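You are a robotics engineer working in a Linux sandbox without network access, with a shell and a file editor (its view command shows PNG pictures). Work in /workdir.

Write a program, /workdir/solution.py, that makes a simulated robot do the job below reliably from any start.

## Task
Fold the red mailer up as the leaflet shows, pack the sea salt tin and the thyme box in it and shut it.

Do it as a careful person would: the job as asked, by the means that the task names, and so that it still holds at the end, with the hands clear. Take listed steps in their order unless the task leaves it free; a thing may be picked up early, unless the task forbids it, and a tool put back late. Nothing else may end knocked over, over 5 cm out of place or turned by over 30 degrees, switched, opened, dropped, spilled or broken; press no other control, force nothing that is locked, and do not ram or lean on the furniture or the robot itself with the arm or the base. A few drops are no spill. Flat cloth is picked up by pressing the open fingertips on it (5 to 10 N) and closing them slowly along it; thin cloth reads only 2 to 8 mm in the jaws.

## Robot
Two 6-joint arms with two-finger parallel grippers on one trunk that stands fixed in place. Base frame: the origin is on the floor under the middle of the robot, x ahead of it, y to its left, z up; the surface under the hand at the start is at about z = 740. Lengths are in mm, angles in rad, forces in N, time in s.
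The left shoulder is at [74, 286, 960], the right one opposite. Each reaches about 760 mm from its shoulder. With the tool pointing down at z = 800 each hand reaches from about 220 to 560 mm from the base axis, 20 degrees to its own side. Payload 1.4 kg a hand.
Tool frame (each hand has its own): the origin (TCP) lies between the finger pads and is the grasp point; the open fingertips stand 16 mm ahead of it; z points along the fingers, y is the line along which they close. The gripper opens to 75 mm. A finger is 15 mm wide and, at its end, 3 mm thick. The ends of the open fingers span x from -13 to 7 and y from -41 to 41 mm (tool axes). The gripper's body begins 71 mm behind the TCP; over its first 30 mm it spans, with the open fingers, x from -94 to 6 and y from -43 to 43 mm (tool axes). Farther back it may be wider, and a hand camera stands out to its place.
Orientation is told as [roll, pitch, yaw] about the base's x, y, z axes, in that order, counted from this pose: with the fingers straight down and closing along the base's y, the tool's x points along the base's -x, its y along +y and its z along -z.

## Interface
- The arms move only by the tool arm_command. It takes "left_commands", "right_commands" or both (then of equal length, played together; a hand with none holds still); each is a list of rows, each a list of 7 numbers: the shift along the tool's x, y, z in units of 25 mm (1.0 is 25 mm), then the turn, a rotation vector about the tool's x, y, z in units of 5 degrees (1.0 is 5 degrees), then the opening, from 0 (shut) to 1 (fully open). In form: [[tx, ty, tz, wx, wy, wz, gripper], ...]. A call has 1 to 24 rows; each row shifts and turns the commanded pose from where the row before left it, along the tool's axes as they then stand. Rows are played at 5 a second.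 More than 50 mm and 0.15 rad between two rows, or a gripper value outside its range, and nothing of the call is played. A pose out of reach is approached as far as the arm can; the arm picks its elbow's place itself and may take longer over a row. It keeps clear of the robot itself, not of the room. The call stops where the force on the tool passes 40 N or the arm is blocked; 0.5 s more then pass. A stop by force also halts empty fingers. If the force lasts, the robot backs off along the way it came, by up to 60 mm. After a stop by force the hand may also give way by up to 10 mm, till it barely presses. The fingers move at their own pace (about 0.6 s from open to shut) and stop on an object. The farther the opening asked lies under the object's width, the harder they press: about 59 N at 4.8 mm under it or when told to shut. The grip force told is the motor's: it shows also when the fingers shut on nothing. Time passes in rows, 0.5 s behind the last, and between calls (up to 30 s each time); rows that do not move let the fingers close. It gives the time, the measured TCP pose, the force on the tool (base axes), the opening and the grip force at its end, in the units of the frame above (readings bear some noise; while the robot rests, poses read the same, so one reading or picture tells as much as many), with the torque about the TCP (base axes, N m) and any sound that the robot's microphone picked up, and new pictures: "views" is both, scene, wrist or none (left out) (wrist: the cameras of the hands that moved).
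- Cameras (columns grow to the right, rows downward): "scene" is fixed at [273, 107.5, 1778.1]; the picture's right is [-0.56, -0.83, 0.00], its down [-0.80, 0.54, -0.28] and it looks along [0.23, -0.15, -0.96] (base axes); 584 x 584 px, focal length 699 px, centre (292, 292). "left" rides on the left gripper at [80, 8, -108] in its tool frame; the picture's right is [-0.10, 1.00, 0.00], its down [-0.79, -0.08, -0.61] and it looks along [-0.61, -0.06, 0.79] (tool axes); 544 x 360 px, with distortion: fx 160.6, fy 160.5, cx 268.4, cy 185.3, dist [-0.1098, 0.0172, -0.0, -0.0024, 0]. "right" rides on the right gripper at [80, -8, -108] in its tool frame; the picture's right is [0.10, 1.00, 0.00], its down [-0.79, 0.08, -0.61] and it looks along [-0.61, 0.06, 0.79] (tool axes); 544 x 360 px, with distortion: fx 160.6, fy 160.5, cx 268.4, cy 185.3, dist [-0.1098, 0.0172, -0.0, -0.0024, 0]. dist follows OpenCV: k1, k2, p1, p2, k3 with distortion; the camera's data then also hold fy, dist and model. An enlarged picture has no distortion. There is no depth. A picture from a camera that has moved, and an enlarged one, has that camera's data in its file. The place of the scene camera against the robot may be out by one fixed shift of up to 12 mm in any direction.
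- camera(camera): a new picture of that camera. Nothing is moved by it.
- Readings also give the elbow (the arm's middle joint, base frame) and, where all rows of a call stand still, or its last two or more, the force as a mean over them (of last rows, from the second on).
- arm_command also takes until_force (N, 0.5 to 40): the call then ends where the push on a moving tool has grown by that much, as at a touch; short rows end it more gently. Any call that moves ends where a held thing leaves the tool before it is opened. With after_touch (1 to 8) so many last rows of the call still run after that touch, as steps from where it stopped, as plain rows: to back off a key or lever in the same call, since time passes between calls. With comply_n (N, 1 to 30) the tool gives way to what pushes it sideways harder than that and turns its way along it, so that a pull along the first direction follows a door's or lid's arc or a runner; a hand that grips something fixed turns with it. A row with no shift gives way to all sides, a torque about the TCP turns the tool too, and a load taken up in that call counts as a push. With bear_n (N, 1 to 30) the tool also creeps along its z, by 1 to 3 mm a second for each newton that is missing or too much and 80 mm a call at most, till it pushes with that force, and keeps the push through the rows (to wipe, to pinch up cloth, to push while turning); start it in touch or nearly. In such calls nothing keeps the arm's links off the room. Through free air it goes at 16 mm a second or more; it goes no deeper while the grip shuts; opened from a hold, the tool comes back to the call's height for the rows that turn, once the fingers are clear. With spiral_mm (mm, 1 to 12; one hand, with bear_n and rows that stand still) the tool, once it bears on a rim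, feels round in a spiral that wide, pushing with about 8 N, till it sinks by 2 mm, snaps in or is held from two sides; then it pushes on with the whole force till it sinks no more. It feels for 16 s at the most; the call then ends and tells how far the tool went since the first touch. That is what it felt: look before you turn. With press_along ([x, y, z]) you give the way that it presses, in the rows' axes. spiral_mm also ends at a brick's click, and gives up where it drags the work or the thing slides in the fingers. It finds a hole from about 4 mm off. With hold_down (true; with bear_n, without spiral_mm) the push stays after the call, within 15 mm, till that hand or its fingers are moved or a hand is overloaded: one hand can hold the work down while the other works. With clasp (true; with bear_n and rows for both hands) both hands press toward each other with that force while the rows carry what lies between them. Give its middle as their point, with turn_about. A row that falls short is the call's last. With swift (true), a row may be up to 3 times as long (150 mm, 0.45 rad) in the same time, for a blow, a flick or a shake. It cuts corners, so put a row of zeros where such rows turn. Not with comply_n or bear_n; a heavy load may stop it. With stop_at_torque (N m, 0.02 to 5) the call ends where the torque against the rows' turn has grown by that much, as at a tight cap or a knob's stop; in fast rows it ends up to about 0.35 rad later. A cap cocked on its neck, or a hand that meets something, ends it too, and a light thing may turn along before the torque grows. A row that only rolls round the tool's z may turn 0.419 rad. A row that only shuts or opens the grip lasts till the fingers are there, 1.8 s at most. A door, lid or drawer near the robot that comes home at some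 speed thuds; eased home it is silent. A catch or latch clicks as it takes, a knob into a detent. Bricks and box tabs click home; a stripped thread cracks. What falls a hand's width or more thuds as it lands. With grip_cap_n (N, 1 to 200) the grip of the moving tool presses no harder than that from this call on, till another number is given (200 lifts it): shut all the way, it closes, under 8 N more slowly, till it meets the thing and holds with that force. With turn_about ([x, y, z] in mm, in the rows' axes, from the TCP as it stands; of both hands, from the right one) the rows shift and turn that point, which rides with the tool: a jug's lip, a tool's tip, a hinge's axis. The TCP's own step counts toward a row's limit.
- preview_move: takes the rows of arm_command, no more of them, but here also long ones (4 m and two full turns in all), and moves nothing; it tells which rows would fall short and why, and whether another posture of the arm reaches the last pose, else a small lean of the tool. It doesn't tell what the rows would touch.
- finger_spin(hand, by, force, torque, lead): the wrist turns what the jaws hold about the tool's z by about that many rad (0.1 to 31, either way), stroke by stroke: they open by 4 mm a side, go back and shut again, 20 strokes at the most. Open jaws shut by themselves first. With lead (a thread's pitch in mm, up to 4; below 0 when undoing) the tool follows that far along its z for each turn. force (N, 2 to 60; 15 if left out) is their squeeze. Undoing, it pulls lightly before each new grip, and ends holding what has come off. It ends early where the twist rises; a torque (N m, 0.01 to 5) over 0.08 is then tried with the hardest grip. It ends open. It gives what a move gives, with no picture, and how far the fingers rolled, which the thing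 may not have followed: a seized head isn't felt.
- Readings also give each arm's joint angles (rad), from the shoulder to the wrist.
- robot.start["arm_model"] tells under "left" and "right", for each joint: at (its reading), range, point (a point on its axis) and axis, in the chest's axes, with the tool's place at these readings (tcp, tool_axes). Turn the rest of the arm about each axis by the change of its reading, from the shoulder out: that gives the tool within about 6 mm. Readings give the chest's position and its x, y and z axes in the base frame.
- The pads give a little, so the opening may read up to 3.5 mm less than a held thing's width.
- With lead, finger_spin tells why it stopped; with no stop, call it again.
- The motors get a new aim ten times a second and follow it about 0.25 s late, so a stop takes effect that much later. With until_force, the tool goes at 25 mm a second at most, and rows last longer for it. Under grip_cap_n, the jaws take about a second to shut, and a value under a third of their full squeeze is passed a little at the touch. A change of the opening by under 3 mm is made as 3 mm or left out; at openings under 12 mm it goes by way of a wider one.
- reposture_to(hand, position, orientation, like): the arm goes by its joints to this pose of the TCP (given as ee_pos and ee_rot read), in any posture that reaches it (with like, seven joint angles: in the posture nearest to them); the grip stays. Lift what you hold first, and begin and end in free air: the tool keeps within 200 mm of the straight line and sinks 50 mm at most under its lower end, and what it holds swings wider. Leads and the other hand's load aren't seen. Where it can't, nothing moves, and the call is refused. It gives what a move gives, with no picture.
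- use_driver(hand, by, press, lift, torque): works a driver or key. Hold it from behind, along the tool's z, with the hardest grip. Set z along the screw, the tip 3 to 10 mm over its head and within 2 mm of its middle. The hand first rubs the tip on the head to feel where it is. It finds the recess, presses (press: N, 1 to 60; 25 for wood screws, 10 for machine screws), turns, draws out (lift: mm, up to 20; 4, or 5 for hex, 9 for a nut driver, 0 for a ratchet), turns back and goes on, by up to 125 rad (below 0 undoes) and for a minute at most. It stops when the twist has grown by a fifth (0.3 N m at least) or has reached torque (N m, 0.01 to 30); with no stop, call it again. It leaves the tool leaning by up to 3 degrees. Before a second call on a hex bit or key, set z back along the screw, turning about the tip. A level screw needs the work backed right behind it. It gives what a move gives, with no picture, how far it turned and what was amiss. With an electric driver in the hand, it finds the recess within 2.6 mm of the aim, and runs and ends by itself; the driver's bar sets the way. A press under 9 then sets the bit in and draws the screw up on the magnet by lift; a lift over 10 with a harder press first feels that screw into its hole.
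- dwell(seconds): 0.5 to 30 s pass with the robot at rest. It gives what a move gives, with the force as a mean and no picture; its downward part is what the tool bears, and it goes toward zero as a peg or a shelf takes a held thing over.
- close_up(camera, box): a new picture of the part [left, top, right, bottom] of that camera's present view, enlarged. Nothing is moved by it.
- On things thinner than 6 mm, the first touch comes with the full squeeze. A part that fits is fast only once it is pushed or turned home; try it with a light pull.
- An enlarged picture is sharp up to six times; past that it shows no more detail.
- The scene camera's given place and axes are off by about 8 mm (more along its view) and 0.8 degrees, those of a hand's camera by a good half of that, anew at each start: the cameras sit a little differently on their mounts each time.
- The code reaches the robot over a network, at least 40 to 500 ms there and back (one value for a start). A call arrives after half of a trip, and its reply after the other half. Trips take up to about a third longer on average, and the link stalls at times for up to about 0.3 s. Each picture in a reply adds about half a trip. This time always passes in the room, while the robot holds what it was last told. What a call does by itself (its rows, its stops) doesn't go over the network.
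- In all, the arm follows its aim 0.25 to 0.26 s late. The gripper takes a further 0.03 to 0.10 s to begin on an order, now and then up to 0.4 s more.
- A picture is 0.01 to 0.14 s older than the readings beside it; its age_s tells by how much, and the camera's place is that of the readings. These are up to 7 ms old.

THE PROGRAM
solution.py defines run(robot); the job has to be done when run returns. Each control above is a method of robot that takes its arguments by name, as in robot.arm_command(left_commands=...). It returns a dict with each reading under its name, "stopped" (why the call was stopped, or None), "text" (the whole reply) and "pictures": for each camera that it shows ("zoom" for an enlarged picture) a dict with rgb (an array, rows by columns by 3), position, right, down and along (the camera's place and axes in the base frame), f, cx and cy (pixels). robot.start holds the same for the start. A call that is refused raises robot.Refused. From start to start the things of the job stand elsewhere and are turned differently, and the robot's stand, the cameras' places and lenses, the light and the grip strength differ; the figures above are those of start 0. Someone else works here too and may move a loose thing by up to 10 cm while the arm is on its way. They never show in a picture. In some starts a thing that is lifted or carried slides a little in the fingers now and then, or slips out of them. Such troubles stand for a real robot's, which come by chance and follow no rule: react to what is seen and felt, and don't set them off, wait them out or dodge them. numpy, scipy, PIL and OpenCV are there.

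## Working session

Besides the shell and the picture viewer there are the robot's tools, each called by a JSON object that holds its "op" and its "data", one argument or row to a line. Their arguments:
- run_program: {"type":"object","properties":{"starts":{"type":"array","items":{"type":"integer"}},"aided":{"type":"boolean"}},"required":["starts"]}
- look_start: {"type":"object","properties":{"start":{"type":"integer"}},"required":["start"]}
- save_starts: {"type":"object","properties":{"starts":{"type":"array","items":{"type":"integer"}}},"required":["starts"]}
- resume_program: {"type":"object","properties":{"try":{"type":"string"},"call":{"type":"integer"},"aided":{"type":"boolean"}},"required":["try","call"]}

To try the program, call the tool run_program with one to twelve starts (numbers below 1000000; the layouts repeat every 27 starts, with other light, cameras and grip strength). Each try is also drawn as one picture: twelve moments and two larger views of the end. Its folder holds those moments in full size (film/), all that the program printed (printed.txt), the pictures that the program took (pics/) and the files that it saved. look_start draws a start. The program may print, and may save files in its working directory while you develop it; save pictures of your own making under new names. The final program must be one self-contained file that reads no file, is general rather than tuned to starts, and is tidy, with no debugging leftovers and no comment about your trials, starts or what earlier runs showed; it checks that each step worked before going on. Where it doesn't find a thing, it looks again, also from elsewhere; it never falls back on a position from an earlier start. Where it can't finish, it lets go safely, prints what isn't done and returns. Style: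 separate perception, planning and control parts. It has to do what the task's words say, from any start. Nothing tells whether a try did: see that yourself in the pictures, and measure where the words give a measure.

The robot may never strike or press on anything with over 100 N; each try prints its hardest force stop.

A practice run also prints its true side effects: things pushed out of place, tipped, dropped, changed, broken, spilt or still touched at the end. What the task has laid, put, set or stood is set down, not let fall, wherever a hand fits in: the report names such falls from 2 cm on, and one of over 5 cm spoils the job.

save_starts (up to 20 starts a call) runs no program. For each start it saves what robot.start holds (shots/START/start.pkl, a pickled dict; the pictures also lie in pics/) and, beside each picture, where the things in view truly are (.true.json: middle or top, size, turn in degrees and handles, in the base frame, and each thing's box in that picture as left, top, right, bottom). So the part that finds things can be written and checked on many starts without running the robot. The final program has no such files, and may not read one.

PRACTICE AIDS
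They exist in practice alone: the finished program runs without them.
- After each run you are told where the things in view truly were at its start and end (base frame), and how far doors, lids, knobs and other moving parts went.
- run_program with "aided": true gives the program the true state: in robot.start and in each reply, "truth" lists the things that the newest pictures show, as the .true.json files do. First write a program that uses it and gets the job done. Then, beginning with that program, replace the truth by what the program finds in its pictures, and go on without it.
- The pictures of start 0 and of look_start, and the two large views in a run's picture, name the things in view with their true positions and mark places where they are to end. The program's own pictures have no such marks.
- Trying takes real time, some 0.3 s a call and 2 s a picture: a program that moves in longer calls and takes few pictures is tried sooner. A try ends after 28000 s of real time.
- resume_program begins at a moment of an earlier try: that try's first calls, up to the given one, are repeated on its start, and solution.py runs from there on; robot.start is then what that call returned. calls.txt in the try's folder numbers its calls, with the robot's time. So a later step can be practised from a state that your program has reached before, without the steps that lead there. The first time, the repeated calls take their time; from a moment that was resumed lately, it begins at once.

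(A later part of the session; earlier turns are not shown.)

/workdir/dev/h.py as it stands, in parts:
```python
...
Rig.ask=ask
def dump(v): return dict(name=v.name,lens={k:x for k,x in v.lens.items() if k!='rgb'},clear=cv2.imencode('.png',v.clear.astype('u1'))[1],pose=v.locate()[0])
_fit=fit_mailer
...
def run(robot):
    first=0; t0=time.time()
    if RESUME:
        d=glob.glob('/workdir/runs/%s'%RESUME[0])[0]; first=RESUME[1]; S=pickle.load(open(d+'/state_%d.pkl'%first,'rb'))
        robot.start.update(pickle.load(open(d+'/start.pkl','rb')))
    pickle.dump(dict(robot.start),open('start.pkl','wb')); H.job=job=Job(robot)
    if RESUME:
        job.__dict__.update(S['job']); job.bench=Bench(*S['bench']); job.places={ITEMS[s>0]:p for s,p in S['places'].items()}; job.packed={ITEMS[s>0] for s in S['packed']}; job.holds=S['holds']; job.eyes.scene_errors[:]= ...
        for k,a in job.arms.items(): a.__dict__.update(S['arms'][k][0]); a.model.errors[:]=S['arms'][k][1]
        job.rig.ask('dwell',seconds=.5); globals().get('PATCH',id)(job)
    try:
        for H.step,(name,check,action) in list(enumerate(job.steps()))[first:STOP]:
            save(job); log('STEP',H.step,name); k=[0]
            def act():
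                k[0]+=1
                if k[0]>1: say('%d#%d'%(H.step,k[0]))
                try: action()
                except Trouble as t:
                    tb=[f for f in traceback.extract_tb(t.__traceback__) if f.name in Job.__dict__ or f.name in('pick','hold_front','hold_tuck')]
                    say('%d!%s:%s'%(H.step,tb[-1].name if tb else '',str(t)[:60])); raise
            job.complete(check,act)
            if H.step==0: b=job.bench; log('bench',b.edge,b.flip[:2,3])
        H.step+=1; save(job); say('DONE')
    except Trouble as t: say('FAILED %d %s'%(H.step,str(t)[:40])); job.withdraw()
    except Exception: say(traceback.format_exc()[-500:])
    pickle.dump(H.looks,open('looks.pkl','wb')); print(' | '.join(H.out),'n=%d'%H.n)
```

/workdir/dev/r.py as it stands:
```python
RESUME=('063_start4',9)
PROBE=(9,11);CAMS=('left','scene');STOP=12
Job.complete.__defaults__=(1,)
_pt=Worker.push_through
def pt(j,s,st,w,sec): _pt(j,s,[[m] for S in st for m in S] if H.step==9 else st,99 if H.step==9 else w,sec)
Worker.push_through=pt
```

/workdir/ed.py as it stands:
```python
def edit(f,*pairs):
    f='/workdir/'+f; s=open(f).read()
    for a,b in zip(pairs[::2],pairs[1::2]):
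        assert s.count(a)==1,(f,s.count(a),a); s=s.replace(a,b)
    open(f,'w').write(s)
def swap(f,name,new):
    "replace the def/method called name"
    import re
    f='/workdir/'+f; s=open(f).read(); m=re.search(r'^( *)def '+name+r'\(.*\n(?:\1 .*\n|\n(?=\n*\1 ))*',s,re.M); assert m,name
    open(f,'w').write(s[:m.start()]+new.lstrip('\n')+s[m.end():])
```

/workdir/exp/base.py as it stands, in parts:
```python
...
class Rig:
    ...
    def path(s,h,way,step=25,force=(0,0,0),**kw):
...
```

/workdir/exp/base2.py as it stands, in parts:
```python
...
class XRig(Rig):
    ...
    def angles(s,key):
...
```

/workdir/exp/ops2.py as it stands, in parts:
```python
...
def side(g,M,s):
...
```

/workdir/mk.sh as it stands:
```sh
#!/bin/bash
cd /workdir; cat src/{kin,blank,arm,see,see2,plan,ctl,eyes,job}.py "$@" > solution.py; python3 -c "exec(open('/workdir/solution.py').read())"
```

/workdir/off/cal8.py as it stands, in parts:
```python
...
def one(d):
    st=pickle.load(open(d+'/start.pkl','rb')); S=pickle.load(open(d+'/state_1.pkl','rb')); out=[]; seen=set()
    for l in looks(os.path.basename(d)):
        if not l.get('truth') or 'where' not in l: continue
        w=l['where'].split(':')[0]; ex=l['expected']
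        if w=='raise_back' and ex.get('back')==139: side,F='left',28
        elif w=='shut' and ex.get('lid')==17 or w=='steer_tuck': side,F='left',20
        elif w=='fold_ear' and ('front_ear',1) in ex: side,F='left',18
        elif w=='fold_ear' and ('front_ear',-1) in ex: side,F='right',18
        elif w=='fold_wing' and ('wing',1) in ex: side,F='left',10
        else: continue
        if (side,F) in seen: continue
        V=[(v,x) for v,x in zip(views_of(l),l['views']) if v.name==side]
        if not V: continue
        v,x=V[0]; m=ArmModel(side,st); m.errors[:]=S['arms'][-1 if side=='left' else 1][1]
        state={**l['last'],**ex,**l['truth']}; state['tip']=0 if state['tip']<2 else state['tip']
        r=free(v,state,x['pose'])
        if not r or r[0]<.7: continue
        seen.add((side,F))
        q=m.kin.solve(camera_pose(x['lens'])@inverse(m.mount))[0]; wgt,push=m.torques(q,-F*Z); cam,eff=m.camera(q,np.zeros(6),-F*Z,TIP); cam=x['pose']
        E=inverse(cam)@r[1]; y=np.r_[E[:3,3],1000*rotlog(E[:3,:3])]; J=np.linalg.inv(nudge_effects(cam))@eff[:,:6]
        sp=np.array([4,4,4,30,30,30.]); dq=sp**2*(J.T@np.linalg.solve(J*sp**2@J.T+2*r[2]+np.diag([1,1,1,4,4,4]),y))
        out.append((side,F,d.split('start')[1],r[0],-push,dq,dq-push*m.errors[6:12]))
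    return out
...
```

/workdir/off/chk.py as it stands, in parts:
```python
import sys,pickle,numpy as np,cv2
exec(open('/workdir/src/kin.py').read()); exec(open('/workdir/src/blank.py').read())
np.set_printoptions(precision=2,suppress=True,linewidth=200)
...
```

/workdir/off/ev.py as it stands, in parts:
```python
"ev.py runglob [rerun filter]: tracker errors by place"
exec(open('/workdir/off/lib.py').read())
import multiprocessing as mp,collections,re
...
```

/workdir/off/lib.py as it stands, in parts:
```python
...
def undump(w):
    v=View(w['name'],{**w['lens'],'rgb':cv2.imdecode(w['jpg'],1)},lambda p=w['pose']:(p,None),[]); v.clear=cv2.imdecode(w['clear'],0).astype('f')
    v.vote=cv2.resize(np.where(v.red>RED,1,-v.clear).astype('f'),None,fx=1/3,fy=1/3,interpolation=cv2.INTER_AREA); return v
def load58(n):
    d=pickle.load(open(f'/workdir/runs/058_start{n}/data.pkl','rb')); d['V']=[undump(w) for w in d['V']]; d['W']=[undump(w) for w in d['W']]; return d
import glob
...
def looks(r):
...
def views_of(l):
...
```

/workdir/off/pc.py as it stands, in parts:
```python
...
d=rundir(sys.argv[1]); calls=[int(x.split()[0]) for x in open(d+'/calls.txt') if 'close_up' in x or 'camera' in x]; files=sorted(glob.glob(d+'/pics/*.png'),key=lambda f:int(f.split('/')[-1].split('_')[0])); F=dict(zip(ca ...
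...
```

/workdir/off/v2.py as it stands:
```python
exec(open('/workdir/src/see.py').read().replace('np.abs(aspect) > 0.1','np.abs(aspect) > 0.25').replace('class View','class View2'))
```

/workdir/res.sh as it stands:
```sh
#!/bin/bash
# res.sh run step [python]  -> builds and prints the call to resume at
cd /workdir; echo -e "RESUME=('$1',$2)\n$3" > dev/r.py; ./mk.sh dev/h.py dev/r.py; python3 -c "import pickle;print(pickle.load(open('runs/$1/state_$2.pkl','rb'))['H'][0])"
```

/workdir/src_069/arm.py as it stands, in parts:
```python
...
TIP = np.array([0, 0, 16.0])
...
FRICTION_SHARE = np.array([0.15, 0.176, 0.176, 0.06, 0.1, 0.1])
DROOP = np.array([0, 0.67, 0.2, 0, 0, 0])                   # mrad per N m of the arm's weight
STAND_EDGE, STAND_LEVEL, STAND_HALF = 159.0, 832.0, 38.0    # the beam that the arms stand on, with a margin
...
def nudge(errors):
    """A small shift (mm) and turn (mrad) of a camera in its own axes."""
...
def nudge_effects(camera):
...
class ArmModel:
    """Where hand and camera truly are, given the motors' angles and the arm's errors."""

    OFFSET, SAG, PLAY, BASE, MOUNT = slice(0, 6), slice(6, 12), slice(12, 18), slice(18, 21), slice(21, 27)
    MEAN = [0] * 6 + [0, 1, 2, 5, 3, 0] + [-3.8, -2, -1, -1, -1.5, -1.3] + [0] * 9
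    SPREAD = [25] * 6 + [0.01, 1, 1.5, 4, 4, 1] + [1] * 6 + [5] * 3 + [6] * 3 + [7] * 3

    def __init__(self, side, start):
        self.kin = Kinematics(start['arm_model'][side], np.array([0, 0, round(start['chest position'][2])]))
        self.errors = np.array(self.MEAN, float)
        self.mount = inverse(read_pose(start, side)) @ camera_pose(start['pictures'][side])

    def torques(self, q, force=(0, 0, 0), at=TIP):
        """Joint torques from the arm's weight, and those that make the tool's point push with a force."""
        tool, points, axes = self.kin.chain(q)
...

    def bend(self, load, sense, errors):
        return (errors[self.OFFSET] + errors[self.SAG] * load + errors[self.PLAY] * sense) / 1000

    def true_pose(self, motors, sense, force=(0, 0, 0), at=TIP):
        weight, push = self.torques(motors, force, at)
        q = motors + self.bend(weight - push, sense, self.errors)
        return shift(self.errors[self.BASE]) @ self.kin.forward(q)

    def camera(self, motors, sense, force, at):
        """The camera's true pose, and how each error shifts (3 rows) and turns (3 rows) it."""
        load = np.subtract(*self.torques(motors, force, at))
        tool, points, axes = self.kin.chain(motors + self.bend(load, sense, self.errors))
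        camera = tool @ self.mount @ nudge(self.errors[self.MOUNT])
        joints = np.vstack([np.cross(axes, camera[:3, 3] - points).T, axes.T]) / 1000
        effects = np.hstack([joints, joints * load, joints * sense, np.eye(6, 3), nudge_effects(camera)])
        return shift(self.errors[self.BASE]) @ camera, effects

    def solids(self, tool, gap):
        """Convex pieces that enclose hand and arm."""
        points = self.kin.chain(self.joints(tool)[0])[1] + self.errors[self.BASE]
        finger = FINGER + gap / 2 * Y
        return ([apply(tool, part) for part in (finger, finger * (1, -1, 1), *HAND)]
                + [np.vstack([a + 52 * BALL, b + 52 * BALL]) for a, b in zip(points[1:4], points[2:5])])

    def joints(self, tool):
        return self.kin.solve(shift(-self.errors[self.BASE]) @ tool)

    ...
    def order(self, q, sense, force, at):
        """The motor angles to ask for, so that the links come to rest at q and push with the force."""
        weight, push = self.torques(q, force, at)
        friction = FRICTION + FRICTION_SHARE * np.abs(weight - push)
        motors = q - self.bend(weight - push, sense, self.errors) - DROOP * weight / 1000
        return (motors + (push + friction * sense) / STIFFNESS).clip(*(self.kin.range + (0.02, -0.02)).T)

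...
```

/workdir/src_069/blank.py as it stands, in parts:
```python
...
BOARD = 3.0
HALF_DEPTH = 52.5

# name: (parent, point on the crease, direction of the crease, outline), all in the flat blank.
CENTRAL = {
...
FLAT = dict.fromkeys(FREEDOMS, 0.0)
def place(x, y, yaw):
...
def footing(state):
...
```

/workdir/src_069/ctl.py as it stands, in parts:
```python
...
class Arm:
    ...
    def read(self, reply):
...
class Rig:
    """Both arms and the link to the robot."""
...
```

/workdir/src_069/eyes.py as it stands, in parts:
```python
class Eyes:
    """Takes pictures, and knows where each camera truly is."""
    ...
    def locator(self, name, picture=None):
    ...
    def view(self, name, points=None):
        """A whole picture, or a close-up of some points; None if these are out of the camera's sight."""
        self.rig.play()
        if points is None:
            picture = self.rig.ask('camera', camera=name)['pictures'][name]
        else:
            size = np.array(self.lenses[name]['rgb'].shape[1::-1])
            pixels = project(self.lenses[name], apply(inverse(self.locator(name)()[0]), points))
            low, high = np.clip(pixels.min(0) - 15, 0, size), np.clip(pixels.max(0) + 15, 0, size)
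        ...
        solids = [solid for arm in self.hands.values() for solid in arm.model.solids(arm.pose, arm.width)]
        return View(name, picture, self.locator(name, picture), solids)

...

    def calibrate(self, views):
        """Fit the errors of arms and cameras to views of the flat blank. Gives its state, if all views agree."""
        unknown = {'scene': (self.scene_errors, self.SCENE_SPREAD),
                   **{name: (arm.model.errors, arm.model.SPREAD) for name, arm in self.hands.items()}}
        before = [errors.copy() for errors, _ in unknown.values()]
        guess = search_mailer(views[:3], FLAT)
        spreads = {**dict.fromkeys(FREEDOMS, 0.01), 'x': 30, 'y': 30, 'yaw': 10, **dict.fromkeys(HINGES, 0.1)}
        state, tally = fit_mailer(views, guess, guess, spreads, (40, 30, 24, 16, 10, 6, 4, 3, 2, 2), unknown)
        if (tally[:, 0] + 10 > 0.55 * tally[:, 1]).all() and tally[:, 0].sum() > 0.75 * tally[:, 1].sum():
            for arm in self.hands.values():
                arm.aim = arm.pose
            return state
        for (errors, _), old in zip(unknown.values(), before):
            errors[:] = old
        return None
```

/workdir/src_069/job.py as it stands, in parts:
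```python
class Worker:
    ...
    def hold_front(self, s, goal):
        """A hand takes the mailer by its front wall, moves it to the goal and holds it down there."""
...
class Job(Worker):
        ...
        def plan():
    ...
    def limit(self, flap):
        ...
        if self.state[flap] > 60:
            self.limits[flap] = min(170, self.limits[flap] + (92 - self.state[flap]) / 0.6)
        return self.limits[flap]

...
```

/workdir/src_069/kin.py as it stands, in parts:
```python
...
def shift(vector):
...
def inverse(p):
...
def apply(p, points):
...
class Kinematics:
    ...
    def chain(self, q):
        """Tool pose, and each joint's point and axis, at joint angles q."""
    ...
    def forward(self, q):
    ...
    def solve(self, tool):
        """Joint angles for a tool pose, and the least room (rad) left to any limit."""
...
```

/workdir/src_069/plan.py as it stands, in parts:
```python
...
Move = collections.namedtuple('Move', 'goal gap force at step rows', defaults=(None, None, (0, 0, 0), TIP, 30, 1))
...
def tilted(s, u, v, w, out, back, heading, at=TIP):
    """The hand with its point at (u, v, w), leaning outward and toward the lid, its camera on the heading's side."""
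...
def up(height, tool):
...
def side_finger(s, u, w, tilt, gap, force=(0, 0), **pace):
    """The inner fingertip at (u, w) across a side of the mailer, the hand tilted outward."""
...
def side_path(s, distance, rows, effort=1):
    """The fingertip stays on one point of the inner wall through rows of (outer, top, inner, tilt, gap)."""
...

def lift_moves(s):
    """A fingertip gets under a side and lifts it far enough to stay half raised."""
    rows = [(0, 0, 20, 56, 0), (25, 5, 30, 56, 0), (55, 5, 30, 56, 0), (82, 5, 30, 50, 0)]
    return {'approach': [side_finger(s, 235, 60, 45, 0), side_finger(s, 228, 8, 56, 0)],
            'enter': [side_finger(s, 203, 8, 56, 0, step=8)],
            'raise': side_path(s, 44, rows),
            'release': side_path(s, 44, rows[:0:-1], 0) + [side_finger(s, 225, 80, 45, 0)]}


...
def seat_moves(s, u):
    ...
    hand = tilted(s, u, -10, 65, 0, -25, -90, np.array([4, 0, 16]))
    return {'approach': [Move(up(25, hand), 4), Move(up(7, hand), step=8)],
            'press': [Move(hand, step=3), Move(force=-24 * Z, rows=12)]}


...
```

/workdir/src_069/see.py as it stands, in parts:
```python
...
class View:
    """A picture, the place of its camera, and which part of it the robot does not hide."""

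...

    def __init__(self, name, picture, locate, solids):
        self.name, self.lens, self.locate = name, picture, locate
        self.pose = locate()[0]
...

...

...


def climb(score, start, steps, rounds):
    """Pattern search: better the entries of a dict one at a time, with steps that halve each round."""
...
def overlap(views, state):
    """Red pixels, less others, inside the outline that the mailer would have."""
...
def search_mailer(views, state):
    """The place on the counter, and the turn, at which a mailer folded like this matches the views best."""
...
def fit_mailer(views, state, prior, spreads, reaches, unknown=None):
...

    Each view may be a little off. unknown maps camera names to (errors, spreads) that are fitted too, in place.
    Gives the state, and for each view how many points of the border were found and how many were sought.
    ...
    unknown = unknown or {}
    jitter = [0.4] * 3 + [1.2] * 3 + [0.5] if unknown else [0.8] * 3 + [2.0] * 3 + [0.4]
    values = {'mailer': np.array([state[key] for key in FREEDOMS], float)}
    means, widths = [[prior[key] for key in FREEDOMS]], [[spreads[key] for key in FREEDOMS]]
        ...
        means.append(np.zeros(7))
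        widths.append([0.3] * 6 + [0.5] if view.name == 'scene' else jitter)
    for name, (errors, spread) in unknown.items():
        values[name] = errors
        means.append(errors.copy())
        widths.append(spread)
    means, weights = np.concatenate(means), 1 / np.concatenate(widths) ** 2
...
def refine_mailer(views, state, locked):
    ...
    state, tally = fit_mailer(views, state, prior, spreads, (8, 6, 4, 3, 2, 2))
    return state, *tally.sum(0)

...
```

```bash
cd /workdir; cat > /tmp/e.py <<'EOF'
exec(open('/workdir/ed.py').read())
edit('src/arm.py',
'''    OFFSET, SAG, PLAY, BASE, MOUNT = slice(0, 6), slice(6, 12), slice(12, 18), slice(18, 21), slice(21, 27)
    MEAN = [0] * 6 + [0, 1, 2, 5, 3, 0] + [-3.8, -2, -1, -1, -1.5, -1.3] + [0] * 9
    SPREAD = [25] * 6 + [0.01, 1, 1.5, 4, 4, 1] + [1] * 6 + [5] * 3 + [6] * 3 + [7] * 3
''','''    OFFSET, SAG, PLAY, BASE, MOUNT = (slice(k, k + 6) for k in range(0, 30, 6))
    MEAN = np.ravel([[0] * 6, [0, 1.1, 1.6, 7.4, 11, 0], [-3.3, -1.6, -0.5, -2.5, -2.3, -3], [0, 0, 0, 0, -14, 0],
                     [0] * 6])
    SPREAD = np.ravel([[13, 9, 8, 42, 25, 42], [0.01, 0.3, 0.4, 1, 2, 1], [0.3, 0.3, 0.7, 1.5, 1.2, 1.8],
                       [6, 3, 3, 5, 7, 0.01], [3.5, 3.5, 5, 5, 7, 5]])
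''',
'''DROOP = np.array''','''FLEX = np.array([0, 1, 1.3, 6, 5, 5])                       # mrad per N m, between motor and link
DROOP = np.array''',
'''    def bend(self, load, sense, errors):
        return (errors[self.OFFSET] + errors[self.SAG] * load + errors[self.PLAY] * sense) / 1000
''','''    def bend(self, weight, push, sense):
        """How far the links stand from their motors' angles."""
        errors = self.errors
        return (errors[self.OFFSET] + errors[self.SAG] * weight + errors[self.PLAY] * sense - FLEX * push) / 1000

    def seat(self):
        """How the whole arm is shifted and tilted."""
        return shift(self.kin.points[0]) @ nudge(self.errors[self.BASE]) @ shift(-self.kin.points[0])
''',
'''        weight, push = self.torques(motors, force, at)
        q = motors + self.bend(weight - push, sense, self.errors)
        return shift(self.errors[self.BASE]) @ self.kin.forward(q)
''','''        return self.seat() @ self.kin.forward(motors + self.bend(*self.torques(motors, force, at), sense))
''',
'''        load = np.subtract(*self.torques(motors, force, at))
        tool, points, axes = self.kin.chain(motors + self.bend(load, sense, self.errors))
        camera = tool @ self.mount @ nudge(self.errors[self.MOUNT])
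        joints = np.vstack([np.cross(axes, camera[:3, 3] - points).T, axes.T]) / 1000
        effects = np.hstack([joints, joints * load, joints * sense, np.eye(6, 3), nudge_effects(camera)])
        return shift(self.errors[self.BASE]) @ camera, effects
''','''        weight, push = self.torques(motors, force, at)
        tool, points, axes = self.kin.chain(motors + self.bend(weight, push, sense))
        camera = tool @ self.mount @ nudge(self.errors[self.MOUNT])
        joints, tilts = (np.vstack([np.cross(spins, camera[:3, 3] - pivots).T, spins.T]) / 1000
                         for spins, pivots in ((axes, points), (np.eye(3), points[0])))
        effects = np.hstack([joints, joints * weight, joints * sense, np.eye(6, 3), tilts, nudge_effects(camera)])
        return self.seat() @ camera, effects
''',
"points = self.kin.chain(self.joints(tool)[0])[1] + self.errors[self.BASE]","points = apply(self.seat(), self.kin.chain(self.joints(tool)[0])[1])",
"self.kin.solve(shift(-self.errors[self.BASE]) @ tool)","self.kin.solve(inverse(self.seat()) @ tool)",
"self.bend(weight - push, sense, self.errors) - DROOP","self.bend(weight, push, sense) - DROOP")
edit('src/see.py',"jitter = [0.4] * 3 + [1.2] * 3 + [0.5] if unknown else [0.8] * 3 + [2.0] * 3 + [0.4]\n    ","",
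"widths.append([0.3] * 6 + [0.5] if view.name == 'scene' else jitter)","widths.append([0.3] * 6 + [0.5] if view.name == 'scene' else [*np.repeat([0.7, 2.3], 3) * view.slack, 0.4])",
"def __init__(self, name, picture, locate, solids):\n        self.name, self.lens, self.locate = name, picture, locate",
"def __init__(self, name, picture, locate, solids, slack=1):\n        self.name, self.lens, self.locate, self.slack = name, picture, locate, slack",
'''    """A picture, the place of its camera, and which part of it the robot does not hide."""''',
'''    """A picture, the place of its camera, how unsure that is, and which part the robot does not hide."""''',
"    return state, *tally.sum(0)","    return state, *tally.T @ [1 / view.slack for view in views]")
edit('src/eyes.py',"        return View(name, picture, self.locator(name, picture), solids)",
"        slack = 1 + np.linalg.norm(self.hands[name].force) / 6 if name in self.hands else 1\n        return View(name, picture, self.locator(name, picture), solids, slack)")
EOF
python3 /tmp/e.py; grep -n "errors\[" src/*.py | grep -v "^src/arm"; cat off/ev.py
cat > off/cal9.py <<'EOF'
"re-run calibration on saved first surveys"
exec(open('/workdir/off/lib.py').read()); exec(open('/workdir/src/eyes.py').read())
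import multiprocessing as mp, types
_fit=fit_mailer
def fit_mailer(*a):
    global T; r=_fit(*a); T=r[1]; return r
def one(d):
    st=pickle.load(open(d+'/start.pkl','rb')); out=d.split('/')[-1].replace('_start',':')
    for l in [l for l in looks(os.path.basename(d)) if 'cal' in l][:NS]:
        rig=Rig(types.SimpleNamespace(start=st)); e=Eyes(rig); V=views_of(l); rng=np.random.default_rng(len(d)+hash(d)%99)
        ex={n:rng.choice([-1,1],6)*np.array([.25,.2,.15,1,.5,1])*PERT/1000 for n in e.hands}
        for v,w in zip(V,l['views']):
            v.locate=e.locate_scene if v.name=='scene' else functools.partial(e.hands[v.name].model.camera,w['args'][0]+ex[v.name],*w['args'][1:]); v.pose=v.locate()[0]
        t=time.time(); r=e.calibrate(V); out+=' %.2f/%.2f%s'%(T[:,0].sum()/T[:,1].sum(),((T[:,0]+10)/(T[:,1]+1)).min(),'' if r else '!')
    return out
PERT=float(os.environ.get('PERT',0)); NS=3 if not PERT else 1
print(' | '.join(mp.Pool(2).map(one,sorted(glob.glob('/workdir/runs/'+sys.argv[1])))))
EOF
time python3 off/cal9.py '06[59]*'
```

```text
src/eyes.py:59:            errors[:] = old
"ev.py runglob [rerun filter]: tracker errors by place"
exec(open('/workdir/off/lib.py').read())
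import multiprocessing as mp,collections,re
def sh(k): return k[0]+k[-1] if isinstance(k,str) else 'LR'[k[1]>0]+''.join(w[0] for w in k[0].split('_'))
if len(sys.argv)>3: exec(open(sys.argv[3]).read())
_f=fit_mailer
def fit_mailer(*a,**k):
    global TL; r=_f(*a,**k); TL=r; return r
def one(d):
    out=[]
    L=[l for l in looks(os.path.basename(d)) if l.get('truth') and 'last' in l]
    if os.environ.get('NEG'): L=[{**a,'last':a['got'],'expected':{k:v for k,v in b['expected'].items() if k in HINGES},'where':b['where']} for a,b in zip(L,L[1:]) if a['got'] and b['expected']]
    for l in L:
        g=l['got']; q=0; t0=time.process_time()
        if len(sys.argv)>2:
            if not re.search(sys.argv[2],l['where']): continue
            V=views_of(l); t0=time.process_time(); g=track_mailer(V,l['last'],l['expected'],*l['more']); q=TL[1][:,0].sum()/TL[1][:,1].sum()
        T=l['truth']; e={}
        if g:
            e=spot_of(inverse(footing(T))@frame(g)); e|={sh(k):g[k]-T[k] for k in HINGES if k in T and k in l['expected'] and k[0] not in('top','inner') and not (k[0]=='outer' and 70<T[k]<82)}
        out.append((l['where'].split(':')[0],d.split('start')[1]+':%d'%l['n'],e,q,time.process_time()-t0))
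    return out
R=sum(mp.Pool(2).map(one,sorted(glob.glob('/workdir/runs/'+sys.argv[1]))),[]); by=collections.defaultdict(list)
for r in R: by[r[0]].append(r)
for w,rs in by.items():
    P=np.array([np.hypot(r[2]['x'],r[2]['y']) for r in rs if r[2]]); Hh=np.array([abs(v) for r in rs for k,v in r[2].items() if k not in('x','y','yaw')] or [0])
    print(w,len(rs),'pos %.1f/%.1f hinge %.1f/%.0f q%.2f/%.2f t%.1f'%(P.mean(),P.max(),Hh.clip(0,20).mean(),Hh.max(),np.mean([r[3] for r in rs]),min(r[3] for r in rs),np.mean([r[4] for r in rs])),*['%s(%s)'%(r[1],' '.join('%s%.0f'%kv for kv in r[2].items() if abs(kv[1])>(3.5 if len(kv[0])==1 else 5)) or 'LOST') for r in rs if not r[2] or any(abs(v)>(3.5 if len(k)==1 else 5) for k,v in r[2].items())][:9])
P=np.array([np.hypot(r[2]['x'],r[2]['y']) for r in R if r[2]]); print('ALL',P.mean().round(2),(P>3).sum(),np.mean([r[3] for r in R]).round(3))
065:1 0.93/0.88 | 065:14 0.98/0.97 | 065:16 0.96/0.95 | 065:2 0.94/0.89 | 065:21 0.97/0.96 | 065:22 0.97/0.97 | 065:3 0.97/0.97 | 065:4 0.94/0.92 | 069:10 0.93/0.88 0.94/0.89 0.94/0.88 | 069:11 0.97/0.96 | 069:12 0.97/0.95 | 069:13 0.90/0.82 | 069:15 0.90/0.64 | 069:33 0.92/0.89 | 069:7 0.97/0.95 | 069:8 0.94/0.91
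real	0m29.151s
user	0m51.258s
sys	0m0.651s
```

```bash
cd /workdir; PERT=50 python3 off/cal9.py '06[59]*'; PERT=90 python3 off/cal9.py '06[59]*'
```

```text
065:1 0.93/0.88 | 065:14 0.98/0.97 | 065:16 0.96/0.95 | 065:2 0.94/0.89 | 065:21 0.84/0.12! | 065:22 0.60/0.09! | 065:3 0.87/0.09! | 065:4 0.94/0.91 | 069:10 0.62/0.08! | 069:11 0.97/0.96 | 069:12 0.97/0.95 | 069:13 0.90/0.81 | 069:15 0.92/0.88 | 069:33 0.92/0.89 | 069:7 0.67/0.07! | 069:8 0.94/0.91
065:1 0.55/0.10! | 065:14 0.94/0.31! | 065:16 0.85/0.09! | 065:2 0.24/0.06! | 065:21 0.48/0.07! | 065:22 0.61/0.07! | 065:3 0.66/0.08! | 065:4 0.34/0.08! | 069:10 0.59/0.05! | 069:11 0.38/0.06! | 069:12 0.78/0.11! | 069:13 0.56/0.10! | 069:15 0.19/0.05! | 069:33 0.60/0.06! | 069:7 0.21/0.06! | 069:8 0.56/0.04!
```

```bash
cd /workdir; cat > /tmp/e.py <<'EOF'
exec(open('/workdir/ed.py').read())
edit('src/eyes.py','''    def calibrate(self, views):''','''    def align(self, name, views, state):
        """Set an arm's joint offsets roughly, so that the mailer's outline covers the red in its camera's views."""
        errors, views = self.hands[name].model.errors, [view for view in views if view.name == name]

        def score(offsets):
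            errors[list(offsets)] = list(offsets.values())
            for view in views:
                view.pose = view.locate()[0]
            return overlap(views, state)

        steps = {3: 32, 4: 32, 5: 32, 0: 16, 1: 16}
        score(climb(score, dict.fromkeys(steps, 0), steps, 3)[0])

    def calibrate(self, views):''',
'''        guess = search_mailer(views[:3], FLAT)
''','''        guess = search_mailer(views[:3], FLAT)
        guess = climb(functools.partial(overlap, views[:1]), guess, {'x': 8, 'y': 8, 'yaw': 2}, 2)[0]
        for name in self.hands:
            self.align(name, views, guess)
''',
'''        unknown = {'scene': (self.scene_errors, self.SCENE_SPREAD),
                   **{name: (arm.model.errors, arm.model.SPREAD) for name, arm in self.hands.items()}}
        before = [errors.copy() for errors, _ in unknown.values()]
''','''        unknown = {name: (arm.model.errors, ArmModel.MEAN, ArmModel.SPREAD) for name, arm in self.hands.items()}
        unknown['scene'] = self.scene_errors, np.zeros(6), self.SCENE_SPREAD
''',
'''        for (errors, _), old in zip(unknown.values(), before):
            errors[:] = old
''','''        for errors, mean, _ in unknown.values():
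            errors[:] = mean
''',"(40, 30, 24, 16, 10, 6, 4, 3, 2, 2)","(24, 20, 16, 12, 8, 6, 4, 3, 2, 2)")
edit('src/see.py','''    for name, (errors, spread) in unknown.items():
        values[name] = errors
        means.append(errors.copy())
''','''    for name, (errors, mean, spread) in unknown.items():
        values[name] = errors
        means.append(mean)
''',"unknown maps camera names to (errors, spreads) that are fitted too, in place.","unknown maps cameras to (errors, means, spreads); those errors are fitted in place.")
EOF
python3 /tmp/e.py; python3 off/cal9.py '06[59]*'; PERT=50 python3 off/cal9.py '06[59]*'; PERT=90 python3 off/cal9.py '06[59]*'
```

```text
065:1 0.93/0.88 | 065:14 0.98/0.97 | 065:16 0.96/0.95 | 065:2 0.94/0.89 | 065:21 0.97/0.96 | 065:22 0.97/0.97 | 065:3 0.97/0.97 | 065:4 0.94/0.92 | 069:10 0.94/0.88 0.94/0.89 0.94/0.89 | 069:11 0.97/0.96 | 069:12 0.97/0.95 | 069:13 0.90/0.82 | 069:15 0.92/0.88 | 069:33 0.92/0.89 | 069:7 0.97/0.95 | 069:8 0.94/0.91
065:1 0.93/0.88 | 065:14 0.98/0.97 | 065:16 0.96/0.95 | 065:2 0.94/0.89 | 065:21 0.97/0.96 | 065:22 0.97/0.97 | 065:3 0.97/0.97 | 065:4 0.94/0.92 | 069:10 0.94/0.88 | 069:11 0.97/0.96 | 069:12 0.97/0.95 | 069:13 0.90/0.81 | 069:15 0.92/0.88 | 069:33 0.92/0.89 | 069:7 0.97/0.94 | 069:8 0.94/0.91
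065:1 0.93/0.88 | 065:14 0.98/0.97 | 065:16 0.96/0.95 | 065:2 0.94/0.89 | 065:21 0.97/0.96 | 065:22 0.97/0.97 | 065:3 0.97/0.97 | 065:4 0.94/0.92 | 069:10 0.93/0.88 | 069:11 0.97/0.96 | 069:12 0.97/0.95 | 069:13 0.90/0.81 | 069:15 0.92/0.88 | 069:33 0.92/0.89 | 069:7 0.97/0.95 | 069:8 0.94/0.91
```

```bash
cd /workdir; cat lg.py | head -30; ./lg.py 069_start8 15 16 a | head -24; ./lg.py 069_start8 6 7 | head; ./lg.py 069_start8 11 12 a | head -12
```

```text
#!/usr/bin/env python3
"lg.py run from to [all]"
import sys,re,glob
s=-1; said={}; d=sorted(glob.glob('/workdir/runs/'+(sys.argv[1] if '_' in sys.argv[1] else '*_start'+sys.argv[1])))[-1]; prev=None; out=[]
for l in open(d+'/log.txt'):
    m=re.match(r'\[(\d+) (\d+)\] (.*)',l)
    if not m: continue
    n,t=m[1],m[3]
    if t.startswith('STEP'): s=int(t.split()[1]); continue
    def f(m):
        v=(int(m[2]),int(m[3] or m[2])); o=said.get(m[1],(0,0))
        if max(abs(v[0]-o[0]),abs(v[1]-o[1]))<=4 or not m[3] and abs(v[0]-o[0])<=4: return ''
        said[m[1]]=v; return m[0] if v[0]!=v[1] else ' %s=%d'%(m[1],v[0])
    t=re.sub(r' (\w+)=(-?\d+)(?:\((-?\d+)\))?',f,t)
    lo,hi=int(sys.argv[2]),int(sys.argv[3])
    if not (lo<=s<=hi if hi<30 else lo<=int(n)<=hi) or t.startswith('  ') and len(sys.argv)<5: continue
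    t=re.sub(r' ([slr])(\d+)/(\d+)',lambda m:' %s%d'%(m[1],100*int(m[2])/max(1,int(m[3]))),t)
    t=re.sub(r' t-?[01] ',' ',t); t=re.sub(r' T[01]\b','',t); t=re.sub(r'-?\d+\.\d*(?=[ ,\]]|$)',lambda m:m[0] if re.match(r'0\.\d\d',m[0]) else '%d'%round(float(m[0])),t); t=' '.join(t.replace('LOOK ','L ').replace('[ ','[').split())
    key=t.split()[0]
    if key==prev and ':' in key and 'stop' not in out[-1] and 'heard' not in out[-1] and sys.argv[4:]!=['full']: out.pop()
    prev=key; out.append(n+' '+t)
print('\n'.join(out))
346 lift_side:4 l m0,0,-1 g0 F4,-5,5
347 lift_side:5 l m0,1,0 g0 F-4,6,-5
349 lift_side:6 l m0,-1,-1 g0 F1,-1,-6
350 lift_side:7 l m0,7,4 g0 F1,2,-4
351 lift_side:8 l m3,7,2 g0 F0,-9,0
354 L lift_side:8 s90 l83 r93 @403,-12,-90 e-1,1,0 Li=26(28)
354 ## 15#2
355 lift_side:4 l m0,0,-1 g0 F4,-6,4
356 lift_side:5 l m1,-1,0 g0 F-3,6,-5
358 lift_side:6 l m0,1,1 g0 F-1,-6,2
359 lift_side:7 l m-1,8,6 g0 F1,0,-3
360 lift_side:8 l m3,7,3 g0 F1,-9,-1
363 L lift_side:8 s90 l90 r94 @403,-12,-90 e0,1,0
363 ## 15#3
364 lift_side:4 l m0,0,0 g0 F3,-4,3
365 lift_side:5 l m0,0,0 g0 F-4,6,-6
367 lift_side:6 l m1,0,0 g0 F0,-1,-5
368 lift_side:7 l m-3,9,6 g0 F1,1,-3
369 lift_side:8 l m4,6,3 g0 F0,-8,0
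372 L lift_side:8 s90 l83 r94 @403,-12,-90 e0,1,1
372 ## 15#4
373 lift_side:4 l m0,-2,0 g0 F3,-5,5
374 lift_side:5 l m2,-1,1 g0 F-4,5,-6
376 lift_side:6 l m1,1,3 g0 F-1,-6,2
130 L flip:3 s98 l98 r95 @383,-10,-114 e0,0,0
142 L flip:15 s98 l90 r93 @383,-7,-115 e0,0,0 Li=30(28)
150 L raise_front:7 s98 l81 r95 @383,-7,-115 e1,0,0
163 L raise_front:16 s98 l75 r96 @365,15,-127 t19 e0,-3,1 T18 ft=79(80) Lfe=-12(-11) Rfe=-12(-11)
254 lift_side:4 r m0,-1,-1 g0 F-4,-6,4
255 lift_side:5 r m1,1,0 g0 F5,5,-5
256 lift_side:6 r m-1,-2,2 g0 F2,-1,-4
257 lift_side:7 r m-2,7,3 g0 F-2,0,-4
258 lift_side:8 r m-5,7,3 g0 F-1,-8,-1
261 L lift_side:8 s93 l90 r95 @401,-6,-90 e-1,1,0 Ro=36
264 roll_side:5 r m-1,-3,3 g0 F2,6,0
266 roll_side:9 r m0,2,-1 g10 F2,6,-4
270 roll_side:11
273 latch:3 r m3,-3,-2 g48 F4,-4,3
274 latch:6 r m-3,0,3 g30 F1,0,0
275 latch:7 r m2,0,3 g8 F-5,4,-1
```

```bash
cd /workdir; cat > off/cal10.py <<'EOF'
"old against new calibration at the work poses"
exec(open('/workdir/off/cal9.py').read().split('def one')[0])
def recal(d):
    st=pickle.load(open(d+'/start.pkl','rb')); l=[l for l in looks(os.path.basename(d)) if 'cal' in l][-1]
    rig=Rig(types.SimpleNamespace(start=st)); e=Eyes(rig); V=views_of(l)
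    for v,w in zip(V,l['views']):
        v.locate=e.locate_scene if v.name=='scene' else functools.partial(e.hands[v.name].model.camera,*w['args']); v.pose=v.locate()[0]
    return st,e,e.calibrate(V),l['cal']
def one(d):
    st,e,new,old=recal(d); S=pickle.load(open(d+'/state_1.pkl','rb')); G=footing(old)@inverse(footing(new)); out=d.split('start')[1]
    for side,s in(('left',-1),('right',1)):
        m=ArmModel(side,st); m.errors[:]=np.insert(S['arms'][s][1],21,[0,0,0]); M=place(400,0,-90); mv=lift_moves(s)['enter'][0]
        q=m.joints(M@mv.goal)[0]; q=q-m.bend(*m.torques(q),0)
        out+=' %s %s'%(side[0],(apply(inverse(M)@G@e.hands[side].model.true_pose(q,0),TIP)-apply(inverse(M)@m.true_pose(q,0),TIP)).round(1))
    return out
if __name__=='__main__': print('\n'.join(mp.Pool(2).map(one,sorted(glob.glob('/workdir/runs/069*')))))
EOF
python3 off/cal10.py; cat off/pc.py; python3 off/pc.py 069_start8 450 3 352 353 354
```

```text
10 l [-0.3  1.   1.4] r [-0.   0.1  0.1]
11 l [-0.3  0.7  1.2] r [0.8 0.9 1.7]
12 l [-0.3 -0.7  0.6] r [0.5 1.3 1.8]
13 l [ 0.3 -0.1 -0.5] r [-0.8 -0.1  0. ]
15 l [ 0.  -1.2 -0.2] r [-0.2 -0.4  1.1]
33 l [-0.1 -0.3  0.8] r [-0.1  0.4  1.1]
7 l [-0.1  1.1  1. ] r [ 0.2 -0.5 -0.1]
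8 l [0.2 0.7 0.3] r [0.2 0.4 1.1]
"pc.py run size cols call..."
import sys; exec(open('/workdir/off/lib.py').read())
d=rundir(sys.argv[1]); calls=[int(x.split()[0]) for x in open(d+'/calls.txt') if 'close_up' in x or 'camera' in x]; files=sorted(glob.glob(d+'/pics/*.png'),key=lambda f:int(f.split('/')[-1].split('_')[0])); F=dict(zip(calls[::-1],files[::-1]))
ims=[]
for c in sys.argv[4:]:
    im=cv2.imread(F[int(c)]); cv2.putText(im,c,(3,30),0,1,(0,255,255),2); ims.append(im)
sheet(ims,int(sys.argv[3]),int(sys.argv[2]))
```

View /workdir/pics/m.png

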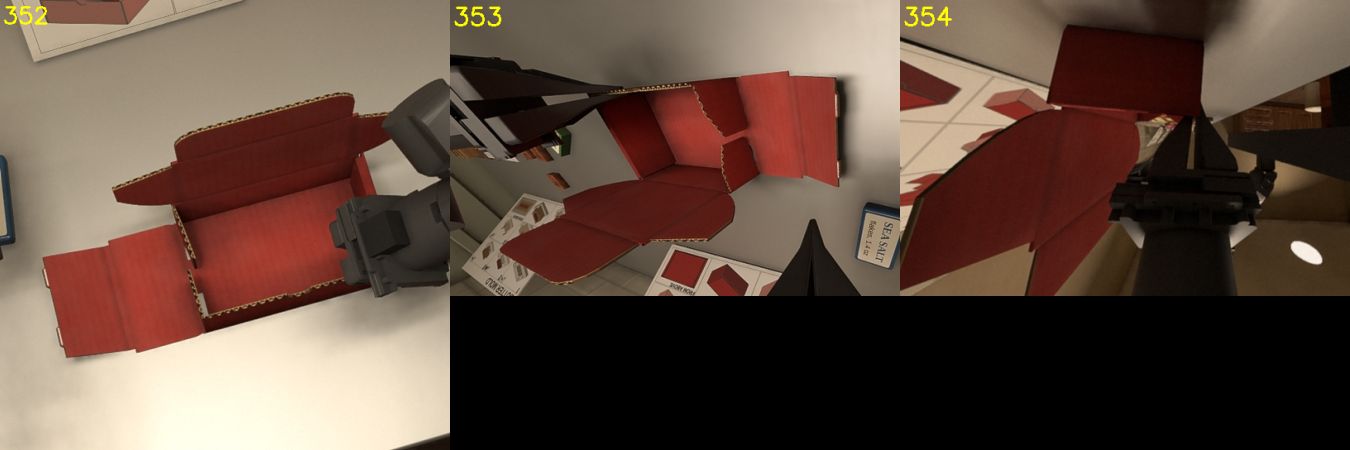

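```bash
cd /workdir; python3 - <<'EOF'
exec(open('/workdir/ed.py').read())
edit('dev/h.py',"a.model.errors[:]=S['arms'][k][1]","e=S['arms'][k][1]; a.model.errors[:]=e if len(e)==30 else np.insert(e,21,[0,0,0])")
EOF
./res.sh 069_start8 15 "PROBE=(15,)
STOP=16
CAMS=('scene','left')
def lift_side(self, wall):
    s, moves = wall[1], lift_moves(wall[1])
    self.reach(s, moves['approach'], 2, 2)
    self.do(s, moves['enter'])
    for m in moves['raise'][:6]: self.do(s,[m])
    self.state[wall]=40
Job.lift_side=lift_side"
```

```text
345
```

{"op": "resume_program", "data": {
  "try": "069_start8",
  "call": 345,
  "aided": true
}}

```text
start 8: the program ran to its end; ended at 648 s after 25 calls; force stops 0; side effects: kit box front is still touched; picture: runs/070_start8/film.png
truly, at the start (base frame, mm): red mailer middle [346.0, -27.0, 741.0], turned -136.0 degrees; sea salt tin middle [377.0, 183.0, 749.0], turned 9.0 degrees; red mailer inside top [349.0, -30.0, 743.0], turned -136.0 degrees; thyme box middle [410.0, -434.0, 749.0], turned 120.0 degrees; grooved side middle [289.0, -605.0, 764.0], turned 90.0 degrees; grooved side middle [360.0, -605.0, 764.0], turned -90.0 degrees; carved tile middle [449.0, -590.0, 748.0], turned -96.0 degrees; carved tile middle [449.0, -670.0, 748.0], turned -86.0 degrees; bamboo tray middle [400.0, 480.0, 750.0], turned -90.0 degrees; carved tile middle [529.0, -630.0, 748.0], turned -88.0 degrees; marble mold base middle [420.0, -860.0, 758.0], turned -90.0 degrees; red mailer right lid wing middle [388.0, -215.0, 741.0], turned to 0.0 degrees (shut 90.0, open 0.0); red mailer left front ear middle [368.0, 107.0, 741.0], turned to -0.0 degrees (shut 90.0, open 0.0)
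truly, at the end (base frame, mm): red mailer middle [400.0, -10.0, 742.0], turned -90.0 degrees; sea salt tin middle [519.0, 243.0, 749.0], turned -7.0 degrees; red mailer inside top [404.0, -10.0, 743.0], turned -90.0 degrees; thyme box middle [410.0, -434.0, 749.0], turned 120.0 degrees; red mailer right front ear middle [370.0, -95.0, 770.0], turned to 89.5 degrees (shut 90.0, open 0.0); red mailer right wall top middle [399.0, -95.0, 802.0], turned to 92.6 degrees (shut 90.0, open 0.0); red mailer right inner wall middle [400.0, -91.0, 772.0], turned to 86.7 degrees (shut 90.0, open 0.0); red mailer right outer wall middle [399.0, -98.0, 772.0], turned to 89.6 degrees (shut 90.0, open 0.0); red mailer front wall middle [347.0, -9.0, 772.0], turned to 90.3 degrees (shut 90.0, open 0.0); red mailer left lid wing middle [454.0, 89.0, 854.0], turned to -0.9 degrees (shut 90.0, open 0.0); red mailer right back ear middle [429.0, -95.0, 771.0], turned to 89.5 degrees (shut 90.0, open 0.0); red mailer left inner wall middle [400.0, 173.0, 756.0], turned to 28.5 degrees (shut 90.0, open 0.0); red mailer left front ear middle [371.0, 76.0, 770.0], turned to 88.4 degrees (shut 90.0, open 0.0); red mailer left wall top middle [400.0, 143.0, 742.0], turned to -0.8 degrees (shut 90.0, open 0.0); red mailer left back ear middle [430.0, 72.0, 771.0], turned to 97.0 degrees (shut 90.0, open 0.0); red mailer left outer wall middle [400.0, 109.0, 742.0], turned to 0.3 degrees (shut 90.0, open 0.0)
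truly, parts that move: red mailer right lid wing turns from 90 (shut) to 0 (open) degrees: 0 at the start, 0 to 8.1 on the way, 1.4 at the end; red mailer left front ear turns from 90 (shut) to 0 (open) degrees: -0 at the start, -24.6 to 148.1 on the way, 88.4 at the end; red mailer right back ear turns from 90 (shut) to 0 (open) degrees: 0 at the start, -19 to 156.7 on the way, 89.5 at the end; red mailer tuck flap turns from 90 (shut) to 0 (open) degrees: -0 at the start, -0 to -0 on the way, -0 at the end; red mailer right inner wall turns from 90 (shut) to 0 (open) degrees: 0 at the start, 0 to 111.6 on the way, 86.7 at the end; red mailer right wall top turns from 90 (shut) to 0 (open) degrees: 0 at the start, -0.1 to 94.8 on the way, 92.6 at the end; red mailer lid turns from 90 (shut) to 0 (open) degrees: -0 at the start, -2.5 to 5.8 on the way, 0 at the end; red mailer left outer wall turns from 90 (shut) to 0 (open) degrees: -0 at the start, -0.1 to 14.4 on the way, 0.3 at the end
DONE n=370
```

```bash
cd /workdir; cut -c1-110 runs/070_start8/log.txt; python3 off/pc.py 070_start8 400 4 347 350 353 356 348 351 354 357
```

```text
[346 632]    
[346 632] STEP 15 raise the outer walls
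[347 636]    lift_side:2 l m0,1,0 g0 F4,-4,3
[349 636] P ft90 bk89 Ro90 Rt93 Li21 Ri87 Lfe88 Rfe90 Lbe97 Rbe90  
[350 638]    lift_side:3 l m0,1,0 g0 F-5,6,-5
[352 638] P  
[353 639]    lift_side:4 l m0,2,1 g0 F-4,5,-4
[355 639] P Li27  
[356 641]    lift_side:4 l m-1,2,2 g0 F-3,6,-4
[358 641] P Lo6 Lt2 Li33  
[359 642]    lift_side:4 l m0,2,2 g0 F-4,6,-4
[361 642] P Lo10 Lt5 Li41  
[362 644]    lift_side:4 l m-1,1,1 g0 F-3,6,-4
[364 644] P Lo14 Lt8 Li49  
[365 646]    lift_side:4 l m3,1,5 g0 F-3,7,-4
[367 646] P Lo0 Lt-1 Li28  
[368 647]    lift_side:4 l m5,-1,5 g0 F-2,6,-2
[370 647] P  
[370 647] ## DONETraceback (most recent call last):
  File "/workdir/off/pc.py", line 6, in <module>
    im=cv2.imread(F[int(c)]); cv2.putText(im,c,(3,30),0,1,(0,255,255),2); ims.append(im)
                  ~^^^^^^^^
KeyError: 347
```

View /workdir/pics/m.png

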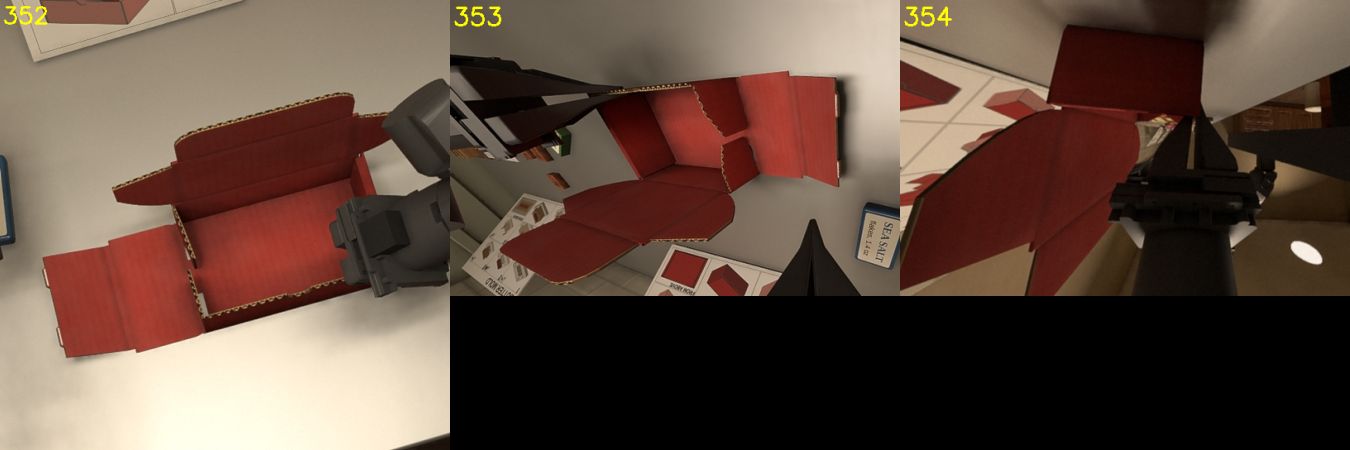

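```bash
cd /workdir; cat > /tmp/e.py <<'EOF'
exec(open('/workdir/ed.py').read())
edit('src/plan.py','''def lift_moves(s):
    """A fingertip gets under a side and lifts it far enough to stay half raised."""
    rows = [(0, 0, 20, 56, 0), (25, 5, 30, 56, 0), (55, 5, 30, 56, 0), (82, 5, 30, 50, 0)]
''','''def lift_moves(s, inner):
    """A fingertip gets under a side and lifts it far enough to stay half raised. The broken crease gives first."""
    bent = np.clip(inner / SET + 15, 50, 75)
    rows = [(0, 0, 20, 56, 0), (10, 5, 0.8 * bent, 56, 0), (25, 8, bent, 56, 0), (55, 8, bent, 56, 0),
            (82, 8, bent, 50, 0)]
''',"side_path(s, 44, rows[:0:-1], 0) + [side_finger(s, 225, 80, 45, 0)]","side_path(s, 44, rows[:1:-1], 0) + [side_finger(s, 225, 80, 45, 0)]",
"Move(up(25, hand), 4)","Move(up(25, hand), 0)")
edit('src/blank.py',"HALF_DEPTH = 52.5\n","HALF_DEPTH = 52.5\nSET = 0.59          # the share of a fold that stays when the crease springs back\n")
edit('src/job.py',"s, moves = wall[1], lift_moves(wall[1])\n        self.hold_front(-s, self.bench.fold)\n","s = wall[1]\n        self.hold_front(-s, self.bench.fold)\n        moves = lift_moves(s, self.state['inner', s])\n",
"u = 83\n","u = 82.5\n","(92 - self.state[flap]) / 0.6","(92 - self.state[flap]) / SET")
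edit('dev/h.py',"pose=v.locate()[0])","pose=v.locate()[0],slack=v.slack)")
edit('off/lib.py',"v.clear=cv2.imdecode(w['clear'],0).astype('f')","v.clear=cv2.imdecode(w['clear'],0).astype('f'); v.slack=w.get('slack',1)")
EOF
python3 /tmp/e.py; ./mk.sh dev/h.py; timeout 500 python3 off/dry2.py "[9]" "[(250,700,0)]" 23 | tail -5
```

```text
9 250 0 12 roll_side body=-1r:tuck@stand51 fing=-1r:outerR@latch449
9 250 0 15 lift_side tab=1l@lift_425
9 250 0 16 roll_side body=-1l:tuck@stand51 fing=-1l:outerL@latch449
9 250 0 17 pack body=-0l:tuck@stand51
9 250 0 18 pack body=-0r:tuck@stand51
```

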